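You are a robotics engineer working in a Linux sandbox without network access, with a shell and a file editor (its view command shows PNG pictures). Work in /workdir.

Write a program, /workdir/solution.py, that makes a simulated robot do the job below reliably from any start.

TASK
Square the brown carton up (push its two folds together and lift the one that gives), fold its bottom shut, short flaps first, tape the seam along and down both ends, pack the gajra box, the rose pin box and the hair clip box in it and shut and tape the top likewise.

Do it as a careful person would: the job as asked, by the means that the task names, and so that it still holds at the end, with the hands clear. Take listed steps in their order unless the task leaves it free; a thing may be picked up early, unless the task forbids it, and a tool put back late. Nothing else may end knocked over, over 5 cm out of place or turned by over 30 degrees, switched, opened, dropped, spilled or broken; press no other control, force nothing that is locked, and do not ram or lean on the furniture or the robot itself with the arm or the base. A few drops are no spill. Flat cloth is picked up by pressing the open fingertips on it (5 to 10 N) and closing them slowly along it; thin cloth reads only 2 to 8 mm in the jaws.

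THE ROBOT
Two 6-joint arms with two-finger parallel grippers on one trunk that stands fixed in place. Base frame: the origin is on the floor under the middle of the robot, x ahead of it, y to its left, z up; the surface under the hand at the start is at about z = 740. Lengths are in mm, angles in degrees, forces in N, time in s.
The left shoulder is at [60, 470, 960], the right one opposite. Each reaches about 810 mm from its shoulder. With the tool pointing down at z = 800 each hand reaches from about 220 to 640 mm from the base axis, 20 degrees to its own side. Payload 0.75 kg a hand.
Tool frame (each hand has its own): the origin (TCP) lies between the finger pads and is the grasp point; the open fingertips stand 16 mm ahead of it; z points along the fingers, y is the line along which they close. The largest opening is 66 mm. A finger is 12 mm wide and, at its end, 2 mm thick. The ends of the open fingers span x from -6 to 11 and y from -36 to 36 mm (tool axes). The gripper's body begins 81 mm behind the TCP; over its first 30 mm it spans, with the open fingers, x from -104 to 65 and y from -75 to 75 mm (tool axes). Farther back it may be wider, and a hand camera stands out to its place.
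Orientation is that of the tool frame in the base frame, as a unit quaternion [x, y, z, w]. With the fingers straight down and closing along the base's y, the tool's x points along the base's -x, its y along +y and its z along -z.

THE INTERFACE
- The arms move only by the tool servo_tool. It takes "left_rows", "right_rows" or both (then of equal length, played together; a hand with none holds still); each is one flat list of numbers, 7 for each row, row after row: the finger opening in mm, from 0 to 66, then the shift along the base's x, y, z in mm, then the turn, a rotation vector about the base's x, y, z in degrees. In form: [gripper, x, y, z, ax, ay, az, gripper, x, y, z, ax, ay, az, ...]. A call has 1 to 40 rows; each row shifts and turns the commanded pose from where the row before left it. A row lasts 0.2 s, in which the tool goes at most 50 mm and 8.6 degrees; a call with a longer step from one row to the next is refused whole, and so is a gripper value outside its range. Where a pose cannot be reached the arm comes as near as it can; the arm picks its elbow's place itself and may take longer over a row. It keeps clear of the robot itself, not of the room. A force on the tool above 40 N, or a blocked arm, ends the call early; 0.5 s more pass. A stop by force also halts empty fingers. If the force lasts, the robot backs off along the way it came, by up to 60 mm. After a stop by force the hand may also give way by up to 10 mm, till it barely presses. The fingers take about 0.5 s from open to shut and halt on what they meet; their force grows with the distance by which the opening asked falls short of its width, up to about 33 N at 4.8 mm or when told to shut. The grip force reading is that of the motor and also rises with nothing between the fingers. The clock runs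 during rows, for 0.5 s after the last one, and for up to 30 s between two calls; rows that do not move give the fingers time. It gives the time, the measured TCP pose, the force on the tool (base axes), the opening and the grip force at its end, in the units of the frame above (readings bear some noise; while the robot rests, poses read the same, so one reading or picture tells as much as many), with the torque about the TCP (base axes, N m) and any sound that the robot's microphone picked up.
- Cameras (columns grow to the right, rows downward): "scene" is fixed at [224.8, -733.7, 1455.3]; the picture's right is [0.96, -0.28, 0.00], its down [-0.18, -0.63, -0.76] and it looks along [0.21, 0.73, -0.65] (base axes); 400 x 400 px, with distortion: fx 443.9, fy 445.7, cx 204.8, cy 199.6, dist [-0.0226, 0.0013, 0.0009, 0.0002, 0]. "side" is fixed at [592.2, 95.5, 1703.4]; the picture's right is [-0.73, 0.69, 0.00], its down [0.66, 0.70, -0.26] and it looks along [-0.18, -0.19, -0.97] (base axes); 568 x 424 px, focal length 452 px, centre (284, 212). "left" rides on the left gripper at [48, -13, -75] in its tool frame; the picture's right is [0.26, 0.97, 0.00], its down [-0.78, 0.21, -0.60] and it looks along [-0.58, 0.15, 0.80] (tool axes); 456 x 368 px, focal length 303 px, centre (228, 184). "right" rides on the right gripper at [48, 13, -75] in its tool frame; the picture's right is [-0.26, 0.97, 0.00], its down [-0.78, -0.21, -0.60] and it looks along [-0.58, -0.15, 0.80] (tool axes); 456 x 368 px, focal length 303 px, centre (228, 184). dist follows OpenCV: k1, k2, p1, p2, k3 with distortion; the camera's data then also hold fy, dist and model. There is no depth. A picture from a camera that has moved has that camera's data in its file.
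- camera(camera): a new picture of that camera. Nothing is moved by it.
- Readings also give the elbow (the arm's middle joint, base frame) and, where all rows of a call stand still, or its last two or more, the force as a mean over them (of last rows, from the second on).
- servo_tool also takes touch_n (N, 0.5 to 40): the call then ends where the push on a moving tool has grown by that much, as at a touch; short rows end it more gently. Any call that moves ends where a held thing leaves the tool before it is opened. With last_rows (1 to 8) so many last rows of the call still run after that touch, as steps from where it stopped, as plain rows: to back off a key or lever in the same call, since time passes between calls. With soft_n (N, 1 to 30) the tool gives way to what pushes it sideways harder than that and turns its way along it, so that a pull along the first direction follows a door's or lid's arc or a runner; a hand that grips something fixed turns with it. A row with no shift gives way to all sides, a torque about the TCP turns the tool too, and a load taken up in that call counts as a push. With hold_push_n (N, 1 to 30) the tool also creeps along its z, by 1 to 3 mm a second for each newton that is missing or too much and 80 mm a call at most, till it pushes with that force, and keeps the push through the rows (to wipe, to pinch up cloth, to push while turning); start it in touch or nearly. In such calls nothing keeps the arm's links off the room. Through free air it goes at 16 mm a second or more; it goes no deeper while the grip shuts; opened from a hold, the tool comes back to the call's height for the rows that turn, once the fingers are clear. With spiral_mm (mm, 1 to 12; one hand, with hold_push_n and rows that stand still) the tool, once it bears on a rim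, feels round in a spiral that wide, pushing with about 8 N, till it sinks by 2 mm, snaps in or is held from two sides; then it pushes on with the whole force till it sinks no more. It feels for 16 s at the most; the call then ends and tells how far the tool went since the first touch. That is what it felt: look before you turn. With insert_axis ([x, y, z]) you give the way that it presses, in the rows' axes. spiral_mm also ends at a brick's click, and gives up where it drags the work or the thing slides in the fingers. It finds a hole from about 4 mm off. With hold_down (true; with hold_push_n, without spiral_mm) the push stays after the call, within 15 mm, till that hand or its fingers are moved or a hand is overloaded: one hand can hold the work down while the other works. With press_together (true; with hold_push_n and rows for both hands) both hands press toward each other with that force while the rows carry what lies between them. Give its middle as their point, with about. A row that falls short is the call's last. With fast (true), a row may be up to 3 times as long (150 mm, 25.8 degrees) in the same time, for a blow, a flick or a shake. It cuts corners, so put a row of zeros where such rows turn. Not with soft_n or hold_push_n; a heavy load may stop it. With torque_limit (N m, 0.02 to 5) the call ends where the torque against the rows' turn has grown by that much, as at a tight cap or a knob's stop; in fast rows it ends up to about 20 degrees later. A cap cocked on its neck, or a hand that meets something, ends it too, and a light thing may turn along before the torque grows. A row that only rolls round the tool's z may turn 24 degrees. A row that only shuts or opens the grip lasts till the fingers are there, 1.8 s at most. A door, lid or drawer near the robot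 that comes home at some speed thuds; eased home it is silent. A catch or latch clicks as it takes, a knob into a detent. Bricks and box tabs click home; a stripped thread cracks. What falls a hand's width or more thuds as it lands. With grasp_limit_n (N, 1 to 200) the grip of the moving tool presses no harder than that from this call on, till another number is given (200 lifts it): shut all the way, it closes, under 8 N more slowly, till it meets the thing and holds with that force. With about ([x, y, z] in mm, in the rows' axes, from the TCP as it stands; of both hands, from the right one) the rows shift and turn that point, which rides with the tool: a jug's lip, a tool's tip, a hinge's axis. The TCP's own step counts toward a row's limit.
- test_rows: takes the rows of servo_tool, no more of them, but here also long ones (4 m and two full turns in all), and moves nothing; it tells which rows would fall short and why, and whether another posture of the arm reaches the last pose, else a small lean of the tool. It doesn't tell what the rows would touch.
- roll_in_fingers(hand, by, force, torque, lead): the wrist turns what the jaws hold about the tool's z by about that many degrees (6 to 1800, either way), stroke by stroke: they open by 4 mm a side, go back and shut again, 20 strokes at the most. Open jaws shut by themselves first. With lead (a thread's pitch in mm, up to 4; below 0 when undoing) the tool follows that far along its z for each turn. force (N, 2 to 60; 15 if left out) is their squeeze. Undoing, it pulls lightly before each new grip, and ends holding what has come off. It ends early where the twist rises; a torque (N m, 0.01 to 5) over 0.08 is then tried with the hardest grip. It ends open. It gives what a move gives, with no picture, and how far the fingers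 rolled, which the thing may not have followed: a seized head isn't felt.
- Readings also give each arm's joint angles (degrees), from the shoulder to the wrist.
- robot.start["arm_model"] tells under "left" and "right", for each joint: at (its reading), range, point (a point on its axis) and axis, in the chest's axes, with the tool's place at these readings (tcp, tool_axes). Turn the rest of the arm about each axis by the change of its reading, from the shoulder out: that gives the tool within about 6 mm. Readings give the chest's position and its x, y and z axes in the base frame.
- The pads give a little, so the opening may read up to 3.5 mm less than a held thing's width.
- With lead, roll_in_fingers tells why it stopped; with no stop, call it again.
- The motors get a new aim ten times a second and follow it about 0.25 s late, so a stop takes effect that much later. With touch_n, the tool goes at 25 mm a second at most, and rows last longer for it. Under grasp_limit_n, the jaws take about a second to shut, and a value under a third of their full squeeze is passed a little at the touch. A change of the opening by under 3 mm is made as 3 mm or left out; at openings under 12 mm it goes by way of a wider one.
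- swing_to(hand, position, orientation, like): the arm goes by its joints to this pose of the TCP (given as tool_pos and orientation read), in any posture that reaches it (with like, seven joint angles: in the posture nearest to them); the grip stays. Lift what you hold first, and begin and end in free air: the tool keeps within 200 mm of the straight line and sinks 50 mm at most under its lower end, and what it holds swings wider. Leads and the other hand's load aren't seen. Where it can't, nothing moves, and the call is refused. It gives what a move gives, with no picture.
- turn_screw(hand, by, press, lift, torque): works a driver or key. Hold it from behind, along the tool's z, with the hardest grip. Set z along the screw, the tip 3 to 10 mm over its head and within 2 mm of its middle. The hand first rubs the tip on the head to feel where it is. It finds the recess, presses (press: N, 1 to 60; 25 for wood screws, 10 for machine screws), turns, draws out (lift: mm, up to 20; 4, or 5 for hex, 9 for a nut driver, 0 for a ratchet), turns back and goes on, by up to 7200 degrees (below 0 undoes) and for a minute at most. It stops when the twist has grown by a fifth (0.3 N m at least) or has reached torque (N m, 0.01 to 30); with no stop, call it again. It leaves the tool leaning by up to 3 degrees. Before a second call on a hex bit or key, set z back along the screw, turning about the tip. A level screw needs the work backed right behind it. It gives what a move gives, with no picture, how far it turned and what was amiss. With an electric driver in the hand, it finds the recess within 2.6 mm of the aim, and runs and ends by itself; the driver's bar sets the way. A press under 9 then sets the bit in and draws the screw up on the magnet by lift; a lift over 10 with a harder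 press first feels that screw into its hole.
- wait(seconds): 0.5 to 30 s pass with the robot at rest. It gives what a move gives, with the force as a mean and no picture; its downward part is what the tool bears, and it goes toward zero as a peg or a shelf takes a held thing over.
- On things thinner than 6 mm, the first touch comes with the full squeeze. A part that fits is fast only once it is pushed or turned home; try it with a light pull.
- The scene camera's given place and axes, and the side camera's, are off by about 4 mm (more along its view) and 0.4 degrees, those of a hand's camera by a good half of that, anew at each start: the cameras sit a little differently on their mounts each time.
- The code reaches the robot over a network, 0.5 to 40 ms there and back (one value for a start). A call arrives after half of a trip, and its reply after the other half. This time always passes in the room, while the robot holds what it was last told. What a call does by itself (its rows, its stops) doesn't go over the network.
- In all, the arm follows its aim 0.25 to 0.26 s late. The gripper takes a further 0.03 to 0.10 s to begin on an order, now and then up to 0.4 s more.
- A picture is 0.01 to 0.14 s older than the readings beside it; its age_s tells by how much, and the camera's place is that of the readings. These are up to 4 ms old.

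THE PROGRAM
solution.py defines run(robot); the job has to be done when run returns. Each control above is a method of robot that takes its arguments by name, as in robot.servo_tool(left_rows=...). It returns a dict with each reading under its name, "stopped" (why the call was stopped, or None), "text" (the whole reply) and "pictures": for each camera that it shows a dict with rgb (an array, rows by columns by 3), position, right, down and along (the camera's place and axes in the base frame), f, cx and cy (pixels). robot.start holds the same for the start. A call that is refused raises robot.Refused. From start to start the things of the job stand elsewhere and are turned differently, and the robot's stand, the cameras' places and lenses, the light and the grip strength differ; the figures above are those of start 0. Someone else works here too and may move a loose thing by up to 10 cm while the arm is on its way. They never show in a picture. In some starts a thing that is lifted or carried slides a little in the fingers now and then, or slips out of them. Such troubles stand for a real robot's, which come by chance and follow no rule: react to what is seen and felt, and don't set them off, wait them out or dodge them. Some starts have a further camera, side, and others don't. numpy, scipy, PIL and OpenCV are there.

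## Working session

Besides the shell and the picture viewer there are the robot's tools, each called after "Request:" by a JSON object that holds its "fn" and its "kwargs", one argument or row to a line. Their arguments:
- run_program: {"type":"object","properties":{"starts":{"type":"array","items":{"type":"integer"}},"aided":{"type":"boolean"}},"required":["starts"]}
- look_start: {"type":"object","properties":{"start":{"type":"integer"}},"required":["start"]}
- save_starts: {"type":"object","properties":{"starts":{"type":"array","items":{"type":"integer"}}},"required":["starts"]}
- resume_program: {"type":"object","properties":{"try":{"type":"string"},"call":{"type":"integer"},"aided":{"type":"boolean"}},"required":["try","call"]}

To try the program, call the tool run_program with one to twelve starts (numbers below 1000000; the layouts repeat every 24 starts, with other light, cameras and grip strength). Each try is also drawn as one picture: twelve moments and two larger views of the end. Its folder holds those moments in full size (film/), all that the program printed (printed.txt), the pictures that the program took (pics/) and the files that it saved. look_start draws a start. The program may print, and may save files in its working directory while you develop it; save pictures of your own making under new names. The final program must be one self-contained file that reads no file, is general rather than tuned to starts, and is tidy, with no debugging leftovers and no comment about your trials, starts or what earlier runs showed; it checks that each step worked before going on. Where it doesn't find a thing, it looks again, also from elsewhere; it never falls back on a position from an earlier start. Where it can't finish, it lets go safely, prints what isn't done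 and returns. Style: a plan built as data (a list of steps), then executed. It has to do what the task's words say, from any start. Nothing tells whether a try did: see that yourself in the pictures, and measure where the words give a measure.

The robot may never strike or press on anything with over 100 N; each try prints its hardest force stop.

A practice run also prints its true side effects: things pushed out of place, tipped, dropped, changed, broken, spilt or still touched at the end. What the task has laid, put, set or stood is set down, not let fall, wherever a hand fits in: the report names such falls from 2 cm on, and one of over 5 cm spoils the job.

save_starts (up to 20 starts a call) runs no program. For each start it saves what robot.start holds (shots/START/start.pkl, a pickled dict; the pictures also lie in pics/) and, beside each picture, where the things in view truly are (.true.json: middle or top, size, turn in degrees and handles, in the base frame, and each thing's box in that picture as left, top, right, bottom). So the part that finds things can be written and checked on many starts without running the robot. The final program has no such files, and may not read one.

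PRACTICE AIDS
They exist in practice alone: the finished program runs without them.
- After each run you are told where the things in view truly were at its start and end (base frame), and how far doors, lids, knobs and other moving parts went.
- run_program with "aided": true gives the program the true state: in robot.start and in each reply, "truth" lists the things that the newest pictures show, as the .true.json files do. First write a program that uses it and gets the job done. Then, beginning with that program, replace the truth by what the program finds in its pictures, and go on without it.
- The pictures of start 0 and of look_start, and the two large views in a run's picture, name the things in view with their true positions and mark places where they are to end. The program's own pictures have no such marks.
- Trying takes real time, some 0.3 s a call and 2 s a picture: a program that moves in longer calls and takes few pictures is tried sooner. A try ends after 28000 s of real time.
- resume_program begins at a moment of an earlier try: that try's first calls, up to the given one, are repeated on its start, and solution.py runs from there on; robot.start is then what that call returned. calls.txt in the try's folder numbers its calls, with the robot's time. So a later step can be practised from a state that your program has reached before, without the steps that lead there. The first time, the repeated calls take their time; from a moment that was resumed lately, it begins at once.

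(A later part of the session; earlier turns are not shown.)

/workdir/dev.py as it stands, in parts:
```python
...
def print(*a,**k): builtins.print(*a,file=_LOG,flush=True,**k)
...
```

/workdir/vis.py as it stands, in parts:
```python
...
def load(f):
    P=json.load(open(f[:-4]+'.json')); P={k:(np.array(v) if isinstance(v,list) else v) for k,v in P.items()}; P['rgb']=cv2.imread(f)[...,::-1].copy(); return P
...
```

View /workdir/v/b.png

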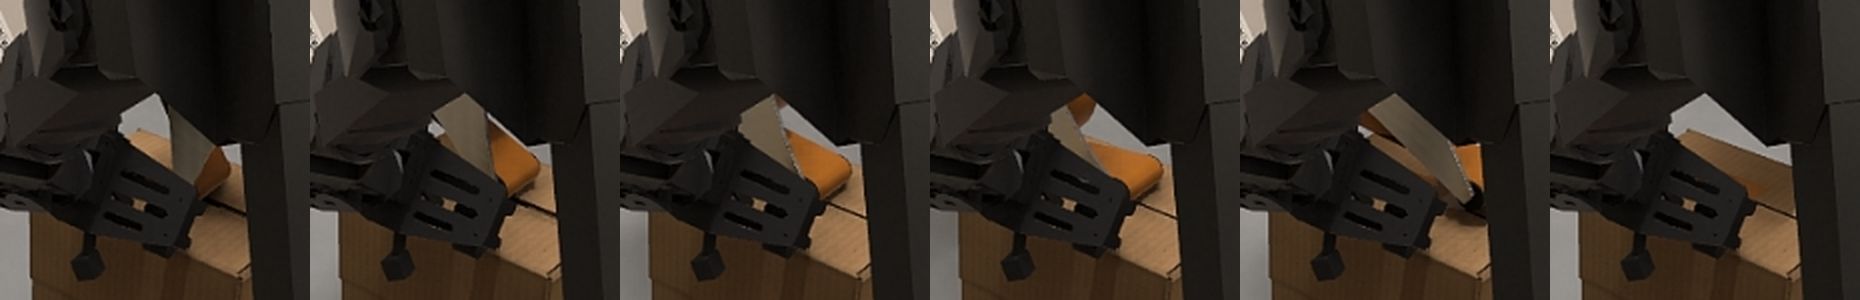

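```bash
cd /workdir && ls && cat core.py && cat dev.py
```

```text
core.py
crop.py
dev.py
dry.py
dump.py
e1.py
e10.py
e10b.py
e11.py
e12.py
e12b.py
e13.py
e14.py
e15.py
e16.py
e17.py
e18.py
e19.py
e2.py
e20.py
e21.py
e22.py
e23.py
e24.py
e25.py
e3.py
e4.py
e5.py
e6.py
e7.py
e8.py
e9.py
f2.py
flap.py
fric.py
fric2.py
g2.py
gun.py
last.sh
lay.py
lib0.py
log.txt
mk.sh
mont.py
pics
res.py
runs
sc2.py
sc3.py
sc4.py
sc5.py
scan.py
shots
sil.py
solution.py
start0
v
vis.py
import numpy as np
from scipy.spatial.transform import Rotation

# ---------------------------------------------------------------- geometry

X, Y, Z = np.eye(3)
HANDS = ("left", "right")
TABLE = 740.0


def vec(*values):
    return np.array(values, float)


def unit(v):
    return np.asarray(v, float) / np.linalg.norm(v)


def level(v):
    """The horizontal direction of a vector."""
    return unit(vec(v[0], v[1], 0))


def az(degrees):
    """The horizontal direction with this azimuth."""
    return vec(np.cos(np.radians(degrees)), np.sin(np.radians(degrees)), 0)


def azimuth(v):
    return np.degrees(np.arctan2(v[1], v[0]))


def wrap(degrees, period=360):
    return (degrees + period / 2) % period - period / 2


def sin(degrees):
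    return np.sin(np.radians(degrees))


def cos(degrees):
    return np.cos(np.radians(degrees))


def rmat(rotation_vector):
    return Rotation.from_rotvec(rotation_vector, degrees=True).as_matrix()


def rvec(R):
    return Rotation.from_matrix(R).as_rotvec(degrees=True)


def rot(axis, degrees):
    x, y, z = unit(axis)
    K = np.array([[0, -z, y], [z, 0, -x], [-y, x, 0]])
    return np.eye(3) + sin(degrees) * K + (1 - cos(degrees)) * K @ K


def slerp(A, B, t):
    return rmat(rvec(B @ A.T) * t) @ A


def tool(z, y):
    """The tool frame whose fingers point along z and close along y."""
    z = unit(z)
    y = unit(y - z * np.dot(y, z))
    return np.column_stack([np.cross(y, z), y, z])


def leaning(d, tilt):
    """Fingers side by side, tilted from straight down toward the direction d."""
    return tool(unit(d) * sin(tilt) - Z * cos(tilt), np.cross(Z, d))


DOWN = tool(-Z, Y)
HALF_TURN = rot(Z, 180)

# ---------------------------------------------------------------- the arms

SHOULDER = {"left": vec(60, 470, 960), "right": vec(60, -470, 960)}
MIRROR = {"left": -1, "right": 1}
UPPER_ARM, FOREARM, HAND, TIP = vec(60, 0, 300), 300.0, 215.7, 16.0
FLANGE = np.array([[0, 0, 1], [0, 1, 0], [-1, 0, 0.0]])
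STIFFNESS = vec(60, 250, 220, 30, 100, 30)  # N m per radian
FRICTION = vec(0.28, 0.57, 0.49, 0.11, 0.10, 0.27)  # degrees that a moving joint trails
SAG = vec(0, 1.0, 1.25, 7.0, 5.0, 0)  # degrees per metre of lever


def chain(hand, q):
    """Fingertip place, tool frame, and each joint's place and axis at joint angles q."""
    s = MIRROR[hand]
    waist = rot(Z, s * q[0])
    elbow = SHOULDER[hand] + waist @ rot(Y, q[1]) @ UPPER_ARM
    fore = waist @ rot(Y, q[1] + q[2] - 90) @ rot(X, s * q[3])
    wrist = elbow + fore[:, 0] * FOREARM
    R = fore @ rot(Y, q[4]) @ rot(X, s * q[5]) @ FLANGE
    places = np.array([SHOULDER[hand], SHOULDER[hand], elbow, wrist, wrist, wrist])
    axes = np.array([s * Z, waist[:, 1], waist[:, 1], s * fore[:, 0], fore[:, 1], s * R[:, 2]])
    return wrist + R[:, 2] * HAND, R, places, axes


def joints(hand, tip, R):
    """Joint angles for a fingertip pose; beyond the reach, those of the stretched arm."""
    s = MIRROR[hand]
    w = tip - R[:, 2] * HAND - SHOULDER[hand]
    upper = np.linalg.norm(UPPER_ARM)
    d = min(np.linalg.norm(w), upper + FOREARM - 1)
    at_shoulder = np.degrees(np.arccos((upper**2 + d**2 - FOREARM**2) / (2 * upper * d)))
    at_elbow = np.degrees(np.arccos((upper**2 + FOREARM**2 - d**2) / (2 * upper * FOREARM)))
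    crank = np.degrees(np.arctan2(UPPER_ARM[0], UPPER_ARM[2]))
    q2 = 90 - np.degrees(np.arctan2(w[2], np.hypot(w[0], w[1]))) - at_shoulder - crank
    q3 = 180 - at_elbow + crank
    M = (rot(Z, azimuth(w)) @ rot(Y, q2 + q3 - 90)).T @ R @ FLANGE.T
    q4, q6 = np.degrees(np.arctan2([M[1, 0], M[0, 1]], [-M[2, 0], M[0, 2]]))
    return vec(s * azimuth(w), q2, q3, s * q4, np.degrees(np.arccos(np.clip(M[0, 0], -1, 1))), s * q6)


def margin(hand, tip, R):
    """How far, roughly in degrees, a pose stays from the arm's limits (below 0: beyond them)."""
    q = joints(hand, tip, R)
    reach = np.linalg.norm(tip - R[:, 2] * HAND - SHOULDER[hand])
    return min((597 - reach) / 2, 68 - q[1], 143 - q[2], 165 - abs(q[3]), 112 - q[4], q[4] - 14, 170 - abs(q[5]))


def give(hand, q, push):
    """Degrees by which the joints yield to the arm's weight and to the hand's push."""
    tip, R, places, axes = chain(hand, q)

    def lever(point, force):
        return np.sum(np.cross(point - places, force) * axes, axis=1) / 1000

    elbow, wrist = places[2], places[3]
    weight = (lever(wrist + R[:, 2] * 80, -Z) + lever((elbow + wrist) / 2, -Z) * vec(0, 1, 1, 0, 0, 0)
              + lever(elbow, -Z) * vec(0, 1.5, 0, 0, 0, 0))
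    return SAG * weight - np.degrees(lever(tip, push) / STIFFNESS)


class Way:
    """A waypoint: fingertip place, tool frame, opening (None keeps it) and the hand's push."""

    def __init__(self, tip, R, grip=None, push=(0, 0, 0)):
        self.tip, self.R, self.grip, self.push = np.asarray(tip, float), R, grip, np.asarray(push, float)

    def shifted(self, by, grip=None, push=(0, 0, 0)):
        return Way(self.tip + by, self.R, grip, push)


class Trouble(Exception):
    """A step did not work."""


class Rig:
    """Moves the fingertips along waypoints, making up for the joints' sag and friction."""

    def __init__(self, robot):
        self.robot = robot
        self.reading = robot.start
        self.sent, self.goal, self.aim, self.slack = {}, {}, {}, {}
        for hand in HANDS:
            tip, R = self.pose(hand)
            self.goal[hand] = Way(tip, R, 66.0)
            self.aim[hand] = joints(hand, tip, R) - give(hand, joints(hand, tip, R), np.zeros(3))
            self.slack[hand] = np.zeros(6)
            self.sent[hand] = (tip - R[:, 2] * TIP + Z * 8, DOWN)

    def note(self, reply):
        self.reading = reply
        return reply

    def pose(self, hand):
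        R = Rotation.from_quat(self.reading[hand + "_orientation"]).as_matrix()
        return vec(*self.reading[hand + "_tool_pos"]) + R[:, 2] * TIP, R

    def force(self, hand):
        return vec(*self.reading.get(hand + "_mean force", self.reading[hand + "_ft_force"]))

    def width(self, hand):
        return self.reading[hand + "_grip_width"]

    def command(self, hand, way):
        """The TCP pose to ask for so that the hand gets to this waypoint."""
        q = joints(hand, way.tip, way.R)
        aim = q - give(hand, q, way.push)
        self.slack[hand] = np.clip(self.slack[hand] + wrap(aim - self.aim[hand]) / 0.4, -1, 1)
        self.aim[hand] = aim
        extra = FRICTION * self.slack[hand] * (q[4] > 8)
        tip, R = chain(hand, aim + extra)[:2]
        return tip - R[:, 2] * TIP, R

    def rows(self, paths, step, turn):
        rows = {hand: [] for hand in paths}
        for i in range(max(map(len, paths.values()))):
            ends = {hand: path[min(i, len(path) - 1)] for hand, path in paths.items()}
            starts = dict(self.goal)
            count = 1 + int(max(max(np.linalg.norm(end.tip - starts[hand].tip) / step,
                                    np.linalg.norm(rvec(end.R @ starts[hand].R.T)) / turn)
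                                for hand, end in ends.items()) - 1e-6)
            for t in np.arange(1, count + 1) / count:
                steps = {}
                for hand, b in ends.items():
                    a = starts[hand]
                    self.goal[hand] = Way(a.tip + (b.tip - a.tip) * t, slerp(a.R, b.R, t),
                                          a.grip if b.grip is None else b.grip, a.push + (b.push - a.push) * t)
                    p, R = self.command(hand, self.goal[hand])
                    steps[hand] = np.r_[p - self.sent[hand][0], rvec(R @ self.sent[hand][1].T)]
                    self.sent[hand] = (p, R)
                parts = 1 + int(max(max(np.linalg.norm(s[:3]) / 48, np.linalg.norm(s[3:]) / 8.3) for s in steps.values()))
                for hand, s in steps.items():
                    rows[hand] += [[self.goal[hand].grip, *(s / parts)]] * parts
        return rows

    def move(self, step=30, turn=6, rest=0, free=False, options=None, **paths):
        """Plays each hand's waypoints, together; a free move also corrects what the model missed.
        Returns whether it ran to its end."""
        paths = {hand: path if isinstance(path, list) else [path] for hand, path in paths.items()}
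        rows = self.rows(paths, step, turn)
        for hand in paths:
            rows[hand] += [[self.goal[hand].grip, 0, 0, 0, 0, 0, 0]] * rest
        for first in range(0, len(rows[hand]), 40):
            calls = {hand + "_rows": [float(x) for row in rows[hand][first:first + 40] for x in row] for hand in paths}
            reply = self.note(self.robot.servo_tool(**calls, **(options or {})))
            if reply["stopped"] or any("out of reach" in key for key in reply):
                for hand in paths:
                    tip, R = self.pose(hand)
                    self.sent[hand] = (tip - R[:, 2] * TIP, R)
                    self.goal[hand] = Way(tip, R, self.goal[hand].grip)
                return False
        for hand in paths if free else ():
            (tip, R), goal, (p, S) = self.pose(hand), self.goal[hand], self.sent[hand]
            miss = tip - R[:, 2] * TIP - goal.tip + goal.R[:, 2] * TIP
            self.sent[hand] = (p + miss * free, S @ slerp(np.eye(3), goal.R.T @ R, free))
        return True

    def shift(self, hand, by, grip=None, **how):
        return self.move(**{hand: self.goal[hand].shifted(by, grip)}, **how)

    def grip(self, hand, opening, rest=3):
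        goal = self.goal[hand]
        return self.move(**{hand: goal.shifted(0, opening, goal.push)}, rest=rest)


def best_roll(hand, build, R):
    """Of the two rolls that grip alike, the one whose waypoints build(roll) stay farther from the limits."""
    def score(roll):
        ways = build(roll)
        rolls = np.array([joints(hand, w.tip, w.R)[5] for w in ways])
        jumps = np.any(np.abs(np.diff(rolls)) > 180)
        return min(margin(hand, w.tip, w.R) for w in ways) - np.abs(rolls).max() / 20 - 100 * jumps
    return max((R, R @ HALF_TURN), key=score)

import pickle, builtins
np.set_printoptions(precision=1,suppress=True,linewidth=200)
_LOG=open('log.txt','a')
def print(*a,**k): builtins.print(*a,file=_LOG,flush=True,**k)
STATE=globals().get('STATE')
class Dev(Rig):
    def __init__(s,robot):
        s.T=dict(globals().get('T0',{})); s.log=[]; s.memo={}; Rig.__init__(s,robot); s.note(robot.start)
        if robot.start['time_s']>0:
            if STATE:
                st=pickle.loads(STATE); s.sent,s.aim,s.slack,s.memo=st['sent'],st['aim'],st['slack'],st['memo']; s.goal={h:Way(*v) for h,v in st['goal'].items()}
            else:
                for h in HANDS: s.sent[h]=(s.sent[h][0],s.pose(h)[1]); s.goal[h].grip=0. if s.width(h)<5 else s.width(h)
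    def note(s,r):
        if 'left_tool_pos' in r: s.reading=r
        for t in r.get('truth',[]): s.T[t['name']]=t
        for k in r:
            if 'out of reach' in k: print('   SHORT',k[:5],r[k][:110])
        if r.get('stopped'): print('   STOPPED',r['stopped'][:110])
        return r
    def move(s,**kw):
        for h in HANDS:
            if h in kw:
                ws=kw[h] if isinstance(kw[h],list) else [kw[h]]; w=min(ws,key=lambda w:margin(h,w.tip,w.R))
                if margin(h,w.tip,w.R)<0: print('   margin',h,w.tip.round(),joints(h,w.tip,w.R).round(),round(margin(h,w.tip,w.R)))
        ok=Rig.move(s,**kw); s.save(); return ok
    def save(s):
        st=pickle.dumps(dict(sent=s.sent,aim=s.aim,slack=s.slack,memo=s.memo,goal={h:(w.tip,w.R,w.grip,w.push) for h,w in s.goal.items()}))
        s.log.append((st,{k:v for k,v in s.reading.items() if k not in('text','pictures','arm_model')},dict(s.T))); pickle.dump(s.log,open('data.pkl','wb'))
    def cam(s,*cs): return [s.note(s.robot.camera(camera=c))['pictures'][c] for c in cs]
    def show(s,tag='',hands=HANDS):
        o=f"[{s.reading['time_s']:.0f}] {tag}:"
        for h in hands:
            p,R=s.pose(h); o+=f" {h[0].upper()}{p.round().astype(int)} e{(p-s.goal[h].tip).round().astype(int)} F{s.force(h).round().astype(int)} g{s.width(h):.0f}"
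        for n,t in sorted(s.T.items()):
            if 'now' in t and abs(t['now'])>=2.5 and 'carton' in n and 'back wall' not in n and 'right wall' not in n: o+=' '+''.join(w[0] for w in n.split()[2:]).upper()[:2]+f"={t['now']:.0f}"
        t=s.T.get('brown carton')
        if t: o+=f" root{[int(c) for c in t['centre']]} {t['yaw']:.0f}/{t['tilt']}"
        print(o.replace('[ ','[').replace('  ',' ').replace('  ',' '))
def stand(b):
    t=b.T['brown carton']; e=az(t['yaw']+180); w=b.T['brown carton left wall']; a=w['now']; f=vec(*t['centre']); f[2]=740
    n=np.cross(e,Z); n*=np.sign(np.dot(vec(*w['centre'])-f,n)); s=-e*cos(a)+n*sin(a)
    return f+n*1.75+s*70,e,s,a
def hinge(b,name,end='bottom'):
    t=b.T[f'brown carton {name} {end} flap']; H=vec(*t['pivot']); o=np.cross(vec(*t['axis']),Z); m=stand(b)[0]; return H,level(o)*np.sign(o@(H-m))
```

```bash
cd /workdir && cat f2.py g2.py e23.py e25.py res.py last.sh
```

```text
def fork(b,h,H,o,depth=30,xs=(24,)):
    R=best_roll(h,lambda R:[Way(H,R)],tool(-Z,o)); H=H-R[:,0]*15
    b.move(**{h:[Way(H-o*11+Z*85,R,52),Way(H-o*11+Z*55,R,52)]},free=.7,rest=1)
    b.move(**{h:Way(H-o*11-Z*depth,R,52)},step=8,rest=1); b.show('forked',[h])
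    for x in xs:
        b.move(**{h:Way(H-o*(x-3.5)/2-Z*depth,R,x+3.5)},rest=4); b.show(f'squeezed {x}',[h])
        b.move(**{h:Way(H-o*11-Z*depth,R,52)},rest=2); b.move(**{h:Way(H-o*11+Z*55,R,52)},step=12,rest=1); b.show('out',[h])
        if x!=xs[-1]: b.move(**{h:Way(H-o*11-Z*depth,R,52)},step=8,rest=1)
    b.shift(h,Z*40)
def shortfold(b,h,H0,o,r0=42,lat=22,top=56,dz=5):
    ax=np.cross(o,Z)
    def fp(R0,A,r,T,w,g=None):
        K=rot(ax,A); Kt=rot(ax,T); f=min(A/30,1); return Way(H0-R0[:,0]*lat+K@(Z*r+o*3.5)-Kt@o*w/2-Z*dz*f,Kt@R0,w if g is None else g,-Z*4*f)
    S=([(A,r0,A,3.5,0) for A in (15,30,45)],[(top,r0,top,3.5,0)],[(top+2,r0,top-2,14),(top+5,r0,top-5,18),(top+8,r0,top-12,26)],[(top+11,r0-1,top-20,34),(top+14,r0-2,top-28,46)],[(90,37,25,46),(100,35,10,46)],[(110,35,0,46),(120,38,0,46),(130,44,0,46)])
    R=best_roll(h,lambda R:[fp(R,*a) for st in S for a in st],tool(-Z,o)); w=fp(R,0,r0,0,3.5,55)
    b.move(**{h:[w.shifted(Z*75,55),w.shifted(Z*50)]},free=.7,rest=1); b.move(**{h:w},step=12); b.grip(h,0); b.show('pinch',[h])
    for st in S:
        b.move(**{h:[fp(R,*a) for a in st]},step=4,turn=4,rest=1); b.show(f'fold {st[-1][0]}',[h])
        if st is S[1]: b.cam('side','scene')
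    b.move(**{h:[fp(R,*a).shifted(0,46) for a in [(90,36,0,46),(50,75,0,46),(20,115,0,46)]]},step=10); b.show('off',[h])
def pushflap(b,h,H,o,tilt,grip=30,r=50,end=93,F=5,stages=((0,),(15,30),(45,60),(75,))):
    R=leaning(-o,tilt)
    def fp(A,F=0,off=0):
        n=o*cos(A)+Z*sin(A); return Way(H+r*(Z*cos(A)-o*sin(A))+(7+off)*n,R,grip,-n*F)
    b.move(**{h:[fp(0,0,50).shifted(Z*50,grip),fp(0,0,25)]},free=.7,rest=1)
    for AA in (*stages,(end,)):
        b.move(**{h:[fp(A,F) for A in AA]},step=6,rest=2); b.show(f'push {AA[-1]}')
def carry(b,H,o,m1,o1):
    turn=wrap(azimuth(o1)-azimuth(o))
    def ways(R):
        w=Way(H+o*1.75+Z*25,R,0); return [w,w.shifted(Z*15),Way(m1+o1*71.75+Z*40,rot(Z,turn)@R,0),Way(m1+o1*71.75+Z*23,rot(Z,turn)@R,0)]
    W=ways(best_roll('right',ways,tool(-Z,o))); w=W[0]
    b.move(right=[b.goal['right'].shifted(Z*20),w.shifted(Z*90,45),w.shifted(Z*65,45)],free=.7,rest=1); b.move(right=w.shifted(0,45),step=12); b.grip('right',0)
    b.move(right=W[1:],step=15,rest=1); b.grip('right',45); b.shift('right',Z*80,step=15,rest=1); b.show('carried',['right'])
def longflaps(b,m,t,o,beta=60):
    H=m+o*70; ax=np.cross(o,Z); R=tool(-Z*cos(beta)-t*sin(beta),o); R=R if R[2,0]<0 else R@HALF_TURN
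    def sp(A,g=0,back=0):
        K=rot(ax,A); return Way(H+K@(t*62+Z*32+o*1.75-R[:,2]*back)-Z*3*min(A/30,1),K@R,g,-Z*3*min(A/30,1))
    P=Way(m-o*10-Z*20,leaning(o,15)@HALF_TURN,66); up=-P.R[:,2]
    b.move(right=[P.shifted(up*130,66),P.shifted(up*100,66)],left=[sp(0,40,110).shifted(Z*30,40),sp(0,40,65)],free=.7,rest=1); b.cam('side')
    b.move(right=P,left=sp(0,40),step=10,rest=1); b.grip('left',0); b.show('pinched')
    for AA in((10,20),(30,40),(50,)):
        b.move(left=[sp(A) for A in AA],step=5,turn=4,rest=1); b.show(f'turn {AA[-1]}')
    b.cam('side')
    b.move(right=P.shifted(up*130,66),step=12); b.show('presser out')
    b.move(left=[sp(A) for A in(60,70,78)],step=5,turn=4,rest=1); b.show('turn 78'); b.cam('side')
    b.shift('right',-o*100+Z*10)
    pushflap(b,'right',m-o*70+t*10,-o,35,stages=((0,15,30),(45,60,75))); b.cam('side')
    b.move(left=[sp(A) for A in(65,50)]+[sp(48,22)],step=5,turn=5,rest=2); b.move(left=sp(48,22,70),step=12); b.show('left out')
    g=b.goal['right']; b.move(right=[g.shifted(Z*50-o*40),g.shifted(Z*90-o*140)],step=15,rest=1); b.show('both off'); b.cam('side')
def straddle(b,m,t,s=20,tilt=25):
    R=leaning(-t,tilt); p=m+t*s+Z*4
    b.move(left=[b.goal['left'].shifted(Z*70),Way(p+Z*110,R,66),Way(p+Z*75,R,66)],free=.7,rest=1)
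    for dz,F in((30,4),(12,8),(0,12),(0,18)):
        b.move(left=Way(p+Z*dz,R,66,-Z*F),step=6,rest=2); b.show(f'straddle {dz}',['left'])
def frame(b,z=902):
    m=stand(b)[0]; m[2]=z; o=hinge(b,'back')[1]; return m,np.cross(Z,o),o
from scipy.optimize import least_squares
def gunG(t,phi):
    gx=-Z*cos(phi)-t*sin(phi); gz=np.cross(Z,t); return np.column_stack([gx,np.cross(gz,gx),gz])
def takegun(b):
    T=b.T['red tape gun']; G=rot(Z,T['yaw']); p=vec(*T['centre'])+G@vec(-62,-18,0); p[2]=747; w=Way(p,G@DOWN,55)
    b.move(right=[w.shifted(Z*200,55),w.shifted(Z*60,55)],free=.8,rest=1); b.move(right=w,step=10,rest=1); b.grip('right',0,5); b.show('gripped',['right'])
    b.move(right=w.shifted(Z*110,push=Z*3.3),step=10,rest=3); b.show('lifted',['right'])
def truegun(b):
    T=b.T['red tape gun']; c=vec(*T['centre']); d=c-vec(*T['handles'][0]); G0=b.pose('right')[1]@DOWN
    def f(w):
        G=rmat(w)@G0; return np.r_[G@vec(93.7,17.8,0)-d,(np.degrees(np.arccos(G[2,2]))-T['tilt'])*1.5,0.3*np.dot(w,G0[:,0])]
    G=rmat(least_squares(f,vec(0,0,0)).x)@G0
    return c+G@vec(141.5,-50.5,0),G
def heldupdate(b):
    r,G=truegun(b); p,R=b.pose('right'); b.memo['held']=(G.T@(p-r),G.T@R); print('   held',b.memo['held'][0],rvec(G.T@R@DOWN))
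def gw(b,roller,t,phi,F=(0,0,0)):
    G=gunG(t,phi); off,rel=b.memo['held']; return Way(roller+G@off,G@rel,0,vec(*F)+Z*3.3)
def gshow(b,tag):
    r,G=truegun(b); m,t,o=frame(b,b.memo.get('zh',902)); d=r-m; R=b.pose('right')[1]
    fl=' '.join(f"{b.T[f'brown carton {n} {b.memo.get(chr(101),chr(98)+chr(111)+chr(116)+chr(116)+chr(111)+chr(109))} flap']['now']:.0f}" for n in('back','front'))
    print(f"[{b.reading['time_s']:.0f}] {tag} s,y,z {vec(d@t,d@o,d[2]-3.5).round()} phi {np.degrees(np.arctan2(-G[:,0]@t,-G[2,0])):.0f} gz {vec(G[:,2]@t,G[2,2]).__mul__(57).round()} slip {rvec((G.T@R@b.memo['held'][1].T).T).round()} F {b.force('right').round()} FL {b.force('left').round()} flaps {fl} m {m[:2].round()} {azimuth(t):.0f}",b.reading.get('sound',''))
def gunflat(b,c,G,gx,z,pitch,g):
    p=c+G@vec(gx,-18,0); p[2]=z; return Way(p,G@rot(Y,-pitch)@DOWN,g)
def inhand(b,tag):
    r,G=truegun(b); p,R=b.pose('right'); q=G.T@(p-r)+vec(141.5,-50.5,769); print(f"   {tag}: tip gx,gy,z {q.round()} rel {rvec(G.T@R@DOWN).round()} w {b.width('right'):.1f} roller z {r[2]:.0f} F {b.force('right').round()}"); b.memo['held']=(G.T@(p-r),G.T@R)
def putgun(b,c,G):
    off,rel=b.memo['held']; r=c+G@vec(141.5,-50.5,0); r[2]=769; w=Way(r+G@off,G@rel,0,Z*3.3)
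    b.move(right=[w.shifted(Z*120,0,Z*3.3),w.shifted(Z*40,0,Z*3.3)],step=25,turn=5,free=.8,rest=1); b.move(right=w.shifted(-Z*2),step=8,rest=2); b.grip('right',50); b.move(right=w.shifted(-w.R[:,2]*40+Z*50,50),step=15,rest=1); b.cam('side')
    T=b.T['red tape gun']; print('   put',T['centre'],T['yaw'],T['tilt'])
def run(robot):
    b=Dev(robot)
    if robot.start['stopped']: return
    b.cam('side'); heldupdate(b); m,t,o=frame(b); top=m+Z*3.5
    def W(s,z,phi,F=(0,0,0)): return gw(b,top+t*s+Z*(z+5),t,phi,F)
    b.move(right=W(-140,-55,-8),rest=2,free=1); b.cam('side'); heldupdate(b); gshow(b,'ready')
    b.move(right=W(-115,-55,-8,t*2),rest=4,step=4); gshow(b,'wall')
    b.move(right=W(-115,-25,-8,t*2),rest=1,step=4); gshow(b,'up')
    b.move(right=W(-115,8,-5,t*2),rest=1,step=4); gshow(b,'edge')
    b.move(right=[W(-112,18,-5),W(-100,20,0)],rest=1,step=3,turn=3); gshow(b,'over')
    b.move(right=W(-85,12,15,-Z*3),rest=1,step=4,turn=3); gshow(b,'top')
    b.move(right=W(-55,10,25,-Z*5),rest=1,step=4,turn=3); gshow(b,'top'); b.cam('side')
    b.move(right=W(-20,10,25,-Z*5),rest=1,step=4,turn=3); gshow(b,'top'); b.cam('side','scene','left')
    b.move(right=W(-20,50,10),rest=1,step=4,turn=3); gshow(b,'lift'); b.cam('side','scene')
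def snd(b): print('   ',[ (k,v) for k,v in b.reading.items() if not k.startswith(('left','right','chest','truth','pict','text','time','stopped'))])
def run(robot):
    b=Dev(robot)
    if robot.start['stopped']: return
    b.cam('side'); m,t,o=frame(b); top=m+Z*3.5
    def W(s,z,phi,F=(0,0,0)): return gw(b,top+t*s+Z*(z+5),t,phi,F)
    g=b.goal['left']; R=leaning(-o,55); p=top+o*55+t*10
    b.move(left=[g.shifted(Z*45+t*10),Way(p+Z*50+o*90+t*60,R,50),Way(p+Z*25+o*10,R,50)],step=20,rest=1,free=.7); gshow(b,'left off')
    b.move(left=Way(p,R,50,-Z*12),step=6,rest=2); gshow(b,'side hold'); b.show('',['left'])
    b.move(right=[W(20,10,30,-Z*5)],rest=1,step=5,turn=3); gshow(b,'top'); b.cam('scene')
    for phi in(10,-5,-20,-35):
        ok=b.move(right=[W(20,12,phi,-Z*3)],rest=1,step=5,turn=3); gshow(b,'tilt'); snd(b); b.cam('scene')
        if not ok: break
    b.move(right=[W(55,25,-20)],rest=1,step=6); gshow(b,'away'); snd(b); b.cam('scene')
    b.move(right=[W(55,110,0)],rest=1,step=8); gshow(b,'up'); snd(b); b.cam('scene')
#!/usr/bin/env python3
"""res.py RUN[_startN] TIME|-1 files... : solution.py resuming from that moment; prints the call number"""
import sys,pickle,glob
r=sys.argv[1]; d=glob.glob(f'runs/{int(r.split("_")[0]):03d}_'+(r.split('_')[1] if '_' in r else '*'))[0]; L=pickle.load(open(d+'/data.pkl','rb')); t=float(sys.argv[2])
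e=L[-1] if t<0 else min(L,key=lambda e:abs(e[1]['time_s']-t)); t=e[1]['time_s']
calls=[l.split() for l in open(d+'/calls.txt') if l[0].isdigit()]; c=[int(l[0]) for l in calls if abs(float(l[1])-t)<.06 and l[3]=='servo_tool'][-1]
src=(f'STATE={e[0]!r}\nT0={e[2]!r}\n' if isinstance(e[0],bytes) else '')+''.join(open(f).read() for f in sys.argv[3:]); open('solution.py','w').write(src)
print('try',d[5:],'call',c,'time',t)
#!/bin/bash
# last.sh [cols scale]: print log of newest run and montage its pictures
d=$(ls -d runs/* | tail -1); echo $d; cat $d/log.txt | sed -E "s/ L \[[^]]*\] e\[[^]]*\] F\[[^]]*\] g[0-9]+/${L:-&}/" | cut -c1-${W:-200} | tail -${N:-80}
./mont.py v/a.png ${1:-3} ${2:-1.0} $(ls $d/pics/*.png | grep -v /000_ | tail -${3:-12}) 2>/dev/null
```

```bash
cd /workdir && ls runs/052*/ runs/052*/pics && cat runs/052*/log.txt | cut -c1-260 && tail -22 runs/052*/calls.txt | cut -c1-200 && python3 -c "
import pickle,glob
L=pickle.load(open(glob.glob('runs/052*/data.pkl')[0],'rb'))
for k,v in L[-1][2].items(): print(k,{a:b for a,b in v.items() if a not in('name','box')})
"
```

```text
runs/052_start12/:
calls.txt
data.pkl
film
film.png
log.txt
pics
printed.txt
solution.py

runs/052_start12/pics:
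206_side.json
206_side.png
210_scene.json
210_scene.png
212_scene.json
212_scene.png
214_scene.json
214_scene.png
216_scene.json
216_scene.png
218_scene.json
218_scene.png
220_scene.json
220_scene.png
222_scene.json
222_scene.png
[413] left off s,y,z [-25.  -3.  17.] phi 27 gz [-2.  1.] slip [-3.  1.  2.] F [1. 2. 0.] FL [-2.  3.  0.] flaps 84 85 m [347. -32.] 170 
[415] side hold s,y,z [-25.  -2.  17.] phi 27 gz [-2.  1.] slip [-3.  1.  2.] F [ 1.  2. -0.] FL [-1.  2. 24.] flaps 90 85 m [347. -33.] 170 
[415] : L[345 20 916] e[-1 1 11] F[-1 2 24] g50 BB=90 FB=85 LB=90 LW=88 RB=90 root[332, -103, 856] -10/90
   margin right [ 253.   -7. 1122.] [ 73.  -5.  98. -24.  37. 173.] -3
[418] top s,y,z [15. -1. 14.] phi 32 gz [-2.  1.] slip [-2.  2.  3.] F [ 2.  3. -2.] FL [-1.  1. 24.] flaps 90 87 m [347. -33.] 170 
[422] tilt s,y,z [ 12. -10.  15.] phi 12 gz [-2.  1.] slip [-3.  1.  2.] F [-2. -4. -3.] FL [-2.  2. 24.] flaps 90 86 m [347. -32.] 170 
    []
[425] tilt s,y,z [11. -5. 14.] phi -3 gz [1. 0.] slip [-0.  0.  2.] F [-3. -2. -4.] FL [-2.  2. 23.] flaps 90 87 m [347. -32.] 170 
    []
[428] tilt s,y,z [ 12. -10.  12.] phi -19 gz [-2.  0.] slip [-2. -1.  1.] F [-5. -2. -3.] FL [-1.  2. 23.] flaps 90 89 m [347. -32.] 170 
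    []
[431] tilt s,y,z [ 13. -10.  12.] phi -35 gz [-0.  1.] slip [-0. -1.  1.] F [-5. -3. -3.] FL [-2.  2. 24.] flaps 90 89 m [347. -32.] 170 
    [('heard', 'rip')]
[435] away s,y,z [52. -9. 24.] phi -20 gz [-2.  0.] slip [-2. -1.  1.] F [ 4.  3. -2.] FL [-2.  2. 24.] flaps 90 89 m [347. -32.] 170 
    []
[439] up s,y,z [ 50.  -6. 112.] phi 0 gz [-1.  1.] slip [-2. -0.  1.] F [ 0.  0. -6.] FL [-2.  1. 23.] flaps 90 89 m [347. -32.] 170 
    [('heard', 'snap')]
153 396.0 s servo_tool
154 400.3 s servo_tool
155 404.4 s servo_tool
156 404.4 s camera
157 407.0 s servo_tool
158 407.0 s camera
159 412.7 s servo_tool
160 414.6 s servo_tool
161 417.7 s servo_tool
162 417.8 s camera
163 421.7 s servo_tool
164 421.7 s camera
165 424.8 s servo_tool
166 424.8 s camera
167 427.9 s servo_tool
168 427.9 s camera
169 431.1 s servo_tool
170 431.1 s camera
171 435.0 s servo_tool
172 435.0 s camera
173 439.2 s servo_tool
174 439.2 s camera
brown carton {'centre': [332.0, -102.0, 856.0], 'size': [200.0, 91.0, 4.0], 'yaw': -10.0, 'tilt': 90, 'foot_top_z': [811.0, 902.0]}
gajra box {'centre': [363.0, 180.0, 758.0], 'size': [125.0, 52.0, 36.0], 'yaw': 73.0, 'tilt': 0, 'foot_top_z': [740.0, 776.0]}
brown carton inside {'top': [344.0, -31.0, 896.0], 'size': [188.0, 128.0], 'yaw': -10.0}
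rose pin box {'centre': [469.0, 170.0, 755.0], 'size': [105.0, 45.0, 30.0], 'yaw': 72.0, 'tilt': 0, 'foot_top_z': [740.0, 770.0]}
hair clip box {'centre': [594.0, 182.0, 757.0], 'size': [85.0, 50.0, 34.0], 'yaw': -57.0, 'tilt': 0, 'foot_top_z': [740.0, 774.0]}
brown carton front bottom flap {'centre': [338.0, -67.0, 903.0], 'handles': [[311.0, -34.0, 903.0]], 'moves': 'turns', 'axis': [-0.98, 0.17, 0.0], 'pivot': [332.0, -102.0, 902.0], 'now': 89.3, 'shut_open': [90.0, 0.0]}
brown carton left bottom flap {'centre': [282.0, -21.0, 898.0], 'handles': [[313.0, -5.0, 898.0]], 'moves': 'turns', 'axis': [0.21, 0.98, 0.0], 'pivot': [247.0, -14.0, 898.0], 'now': 90.0, 'shut_open': [90.0, 0.0]}
brown carton back bottom flap {'centre': [356.0, 3.0, 902.0], 'handles': [[383.0, -29.0, 902.0]], 'moves': 'turns', 'axis': [0.98, -0.17, 0.0], 'pivot': [362.0, 39.0, 902.0], 'now': 90.3, 'shut_open': [90.0, 0.0]}
brown carton right bottom flap {'centre': [413.0, -42.0, 898.0], 'handles': [[381.0, -58.0, 898.0]], 'moves': 'turns', 'axis': [-0.21, -0.98, 0.0], 'pivot': [447.0, -49.0, 898.0], 'now': 90.0, 'shut_open': [90.0, 0.0]}
brown carton left wall {'centre': [247.0, -14.0, 856.0], 'moves': 'turns', 'axis': [0.0, 0.0, 1.0], 'pivot': [264.0, 54.0, 856.0], 'now': 87.6, 'shut_open': [90.0, 0.0]}
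brown carton back wall {'centre': [362.0, 39.0, 856.0], 'moves': 'turns', 'axis': [0.0, 0.0, 1.0], 'pivot': [461.0, 19.0, 856.0], 'now': 92.4, 'shut_open': [90.0, 0.0]}
brown carton right wall {'centre': [448.0, -54.0, 856.0], 'moves': 'turns', 'axis': [0.0, 0.0, 1.0], 'pivot': [430.0, -122.0, 856.0], 'now': 87.2, 'shut_open': [90.0, 0.0]}
brown carton front top flap {'centre': [332.0, -100.0, 775.0], 'handles': [[333.0, -100.0, 748.0]], 'moves': 'turns', 'axis': [0.98, -0.18, 0.0], 'pivot': [332.0, -101.0, 811.0], 'now': 0.8, 'shut_open': [90.0, 0.0]}
brown carton left top flap {'centre': [246.0, -14.0, 779.0], 'handles': [[246.0, -13.0, 752.0]], 'moves': 'turns', 'axis': [-0.21, -0.98, 0.0], 'pivot': [247.0, -14.0, 815.0], 'now': -1.2, 'shut_open': [90.0, 0.0]}
brown carton back top flap {'centre': [362.0, 38.0, 775.0], 'handles': [[362.0, 38.0, 748.0]], 'moves': 'turns', 'axis': [-0.98, 0.17, 0.0], 'pivot': [362.0, 39.0, 811.0], 'now': 0.6, 'shut_open': [90.0, 0.0]}
carton leaflet {'centre': [742.0, -136.0, 873.0], 'size': [420.0, 193.0, 265.0], 'yaw': -90.0, 'tilt': 0, 'foot_top_z': [740.0, 1005.0]}
red tape gun {'centre': [346.0, -35.0, 1159.0], 'size': [307.0, 125.0, 58.0], 'yaw': -54.0, 'tilt': 89, 'foot_top_z': [1005.0, 1314.0], 'handles': [[328.0, -31.0, 1253.0]]}
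silk kerchief {'centre': [463.0, -641.0, 765.0], 'corners': [[334.0, -646.0, 762.0], [515.0, -767.0, 749.0], [603.0, -679.0, 741.0], [375.0, -545.0, 740.0]], 'top_z': 805.0, 'own_corners': [[355.0, -660.0, 804.0], [375.0, -545.0, 740.0], [603.0, -679.0, 741.0], [513.0, -765.0, 776.0]], 'lies_open': 0.27}
light switch rocker {'centre': [834.0, 100.0, 1243.0], 'handles': [[834.0, 100.0, 1223.0]], 'moves': 'turns', 'axis': [0.0, -1.0, 0.0], 'pivot': [835.0, 100.0, 1243.0], 'now': 7.0, 'shut_open': [-7.0, 7.0]}
brown carton right top flap {'centre': [448.0, -50.0, 779.0], 'handles': [[448.0, -50.0, 752.0]], 'moves': 'turns', 'axis': [0.21, 0.98, 0.0], 'pivot': [447.0, -50.0, 815.0], 'now': -0.4, 'shut_open': [90.0, 0.0]}
```

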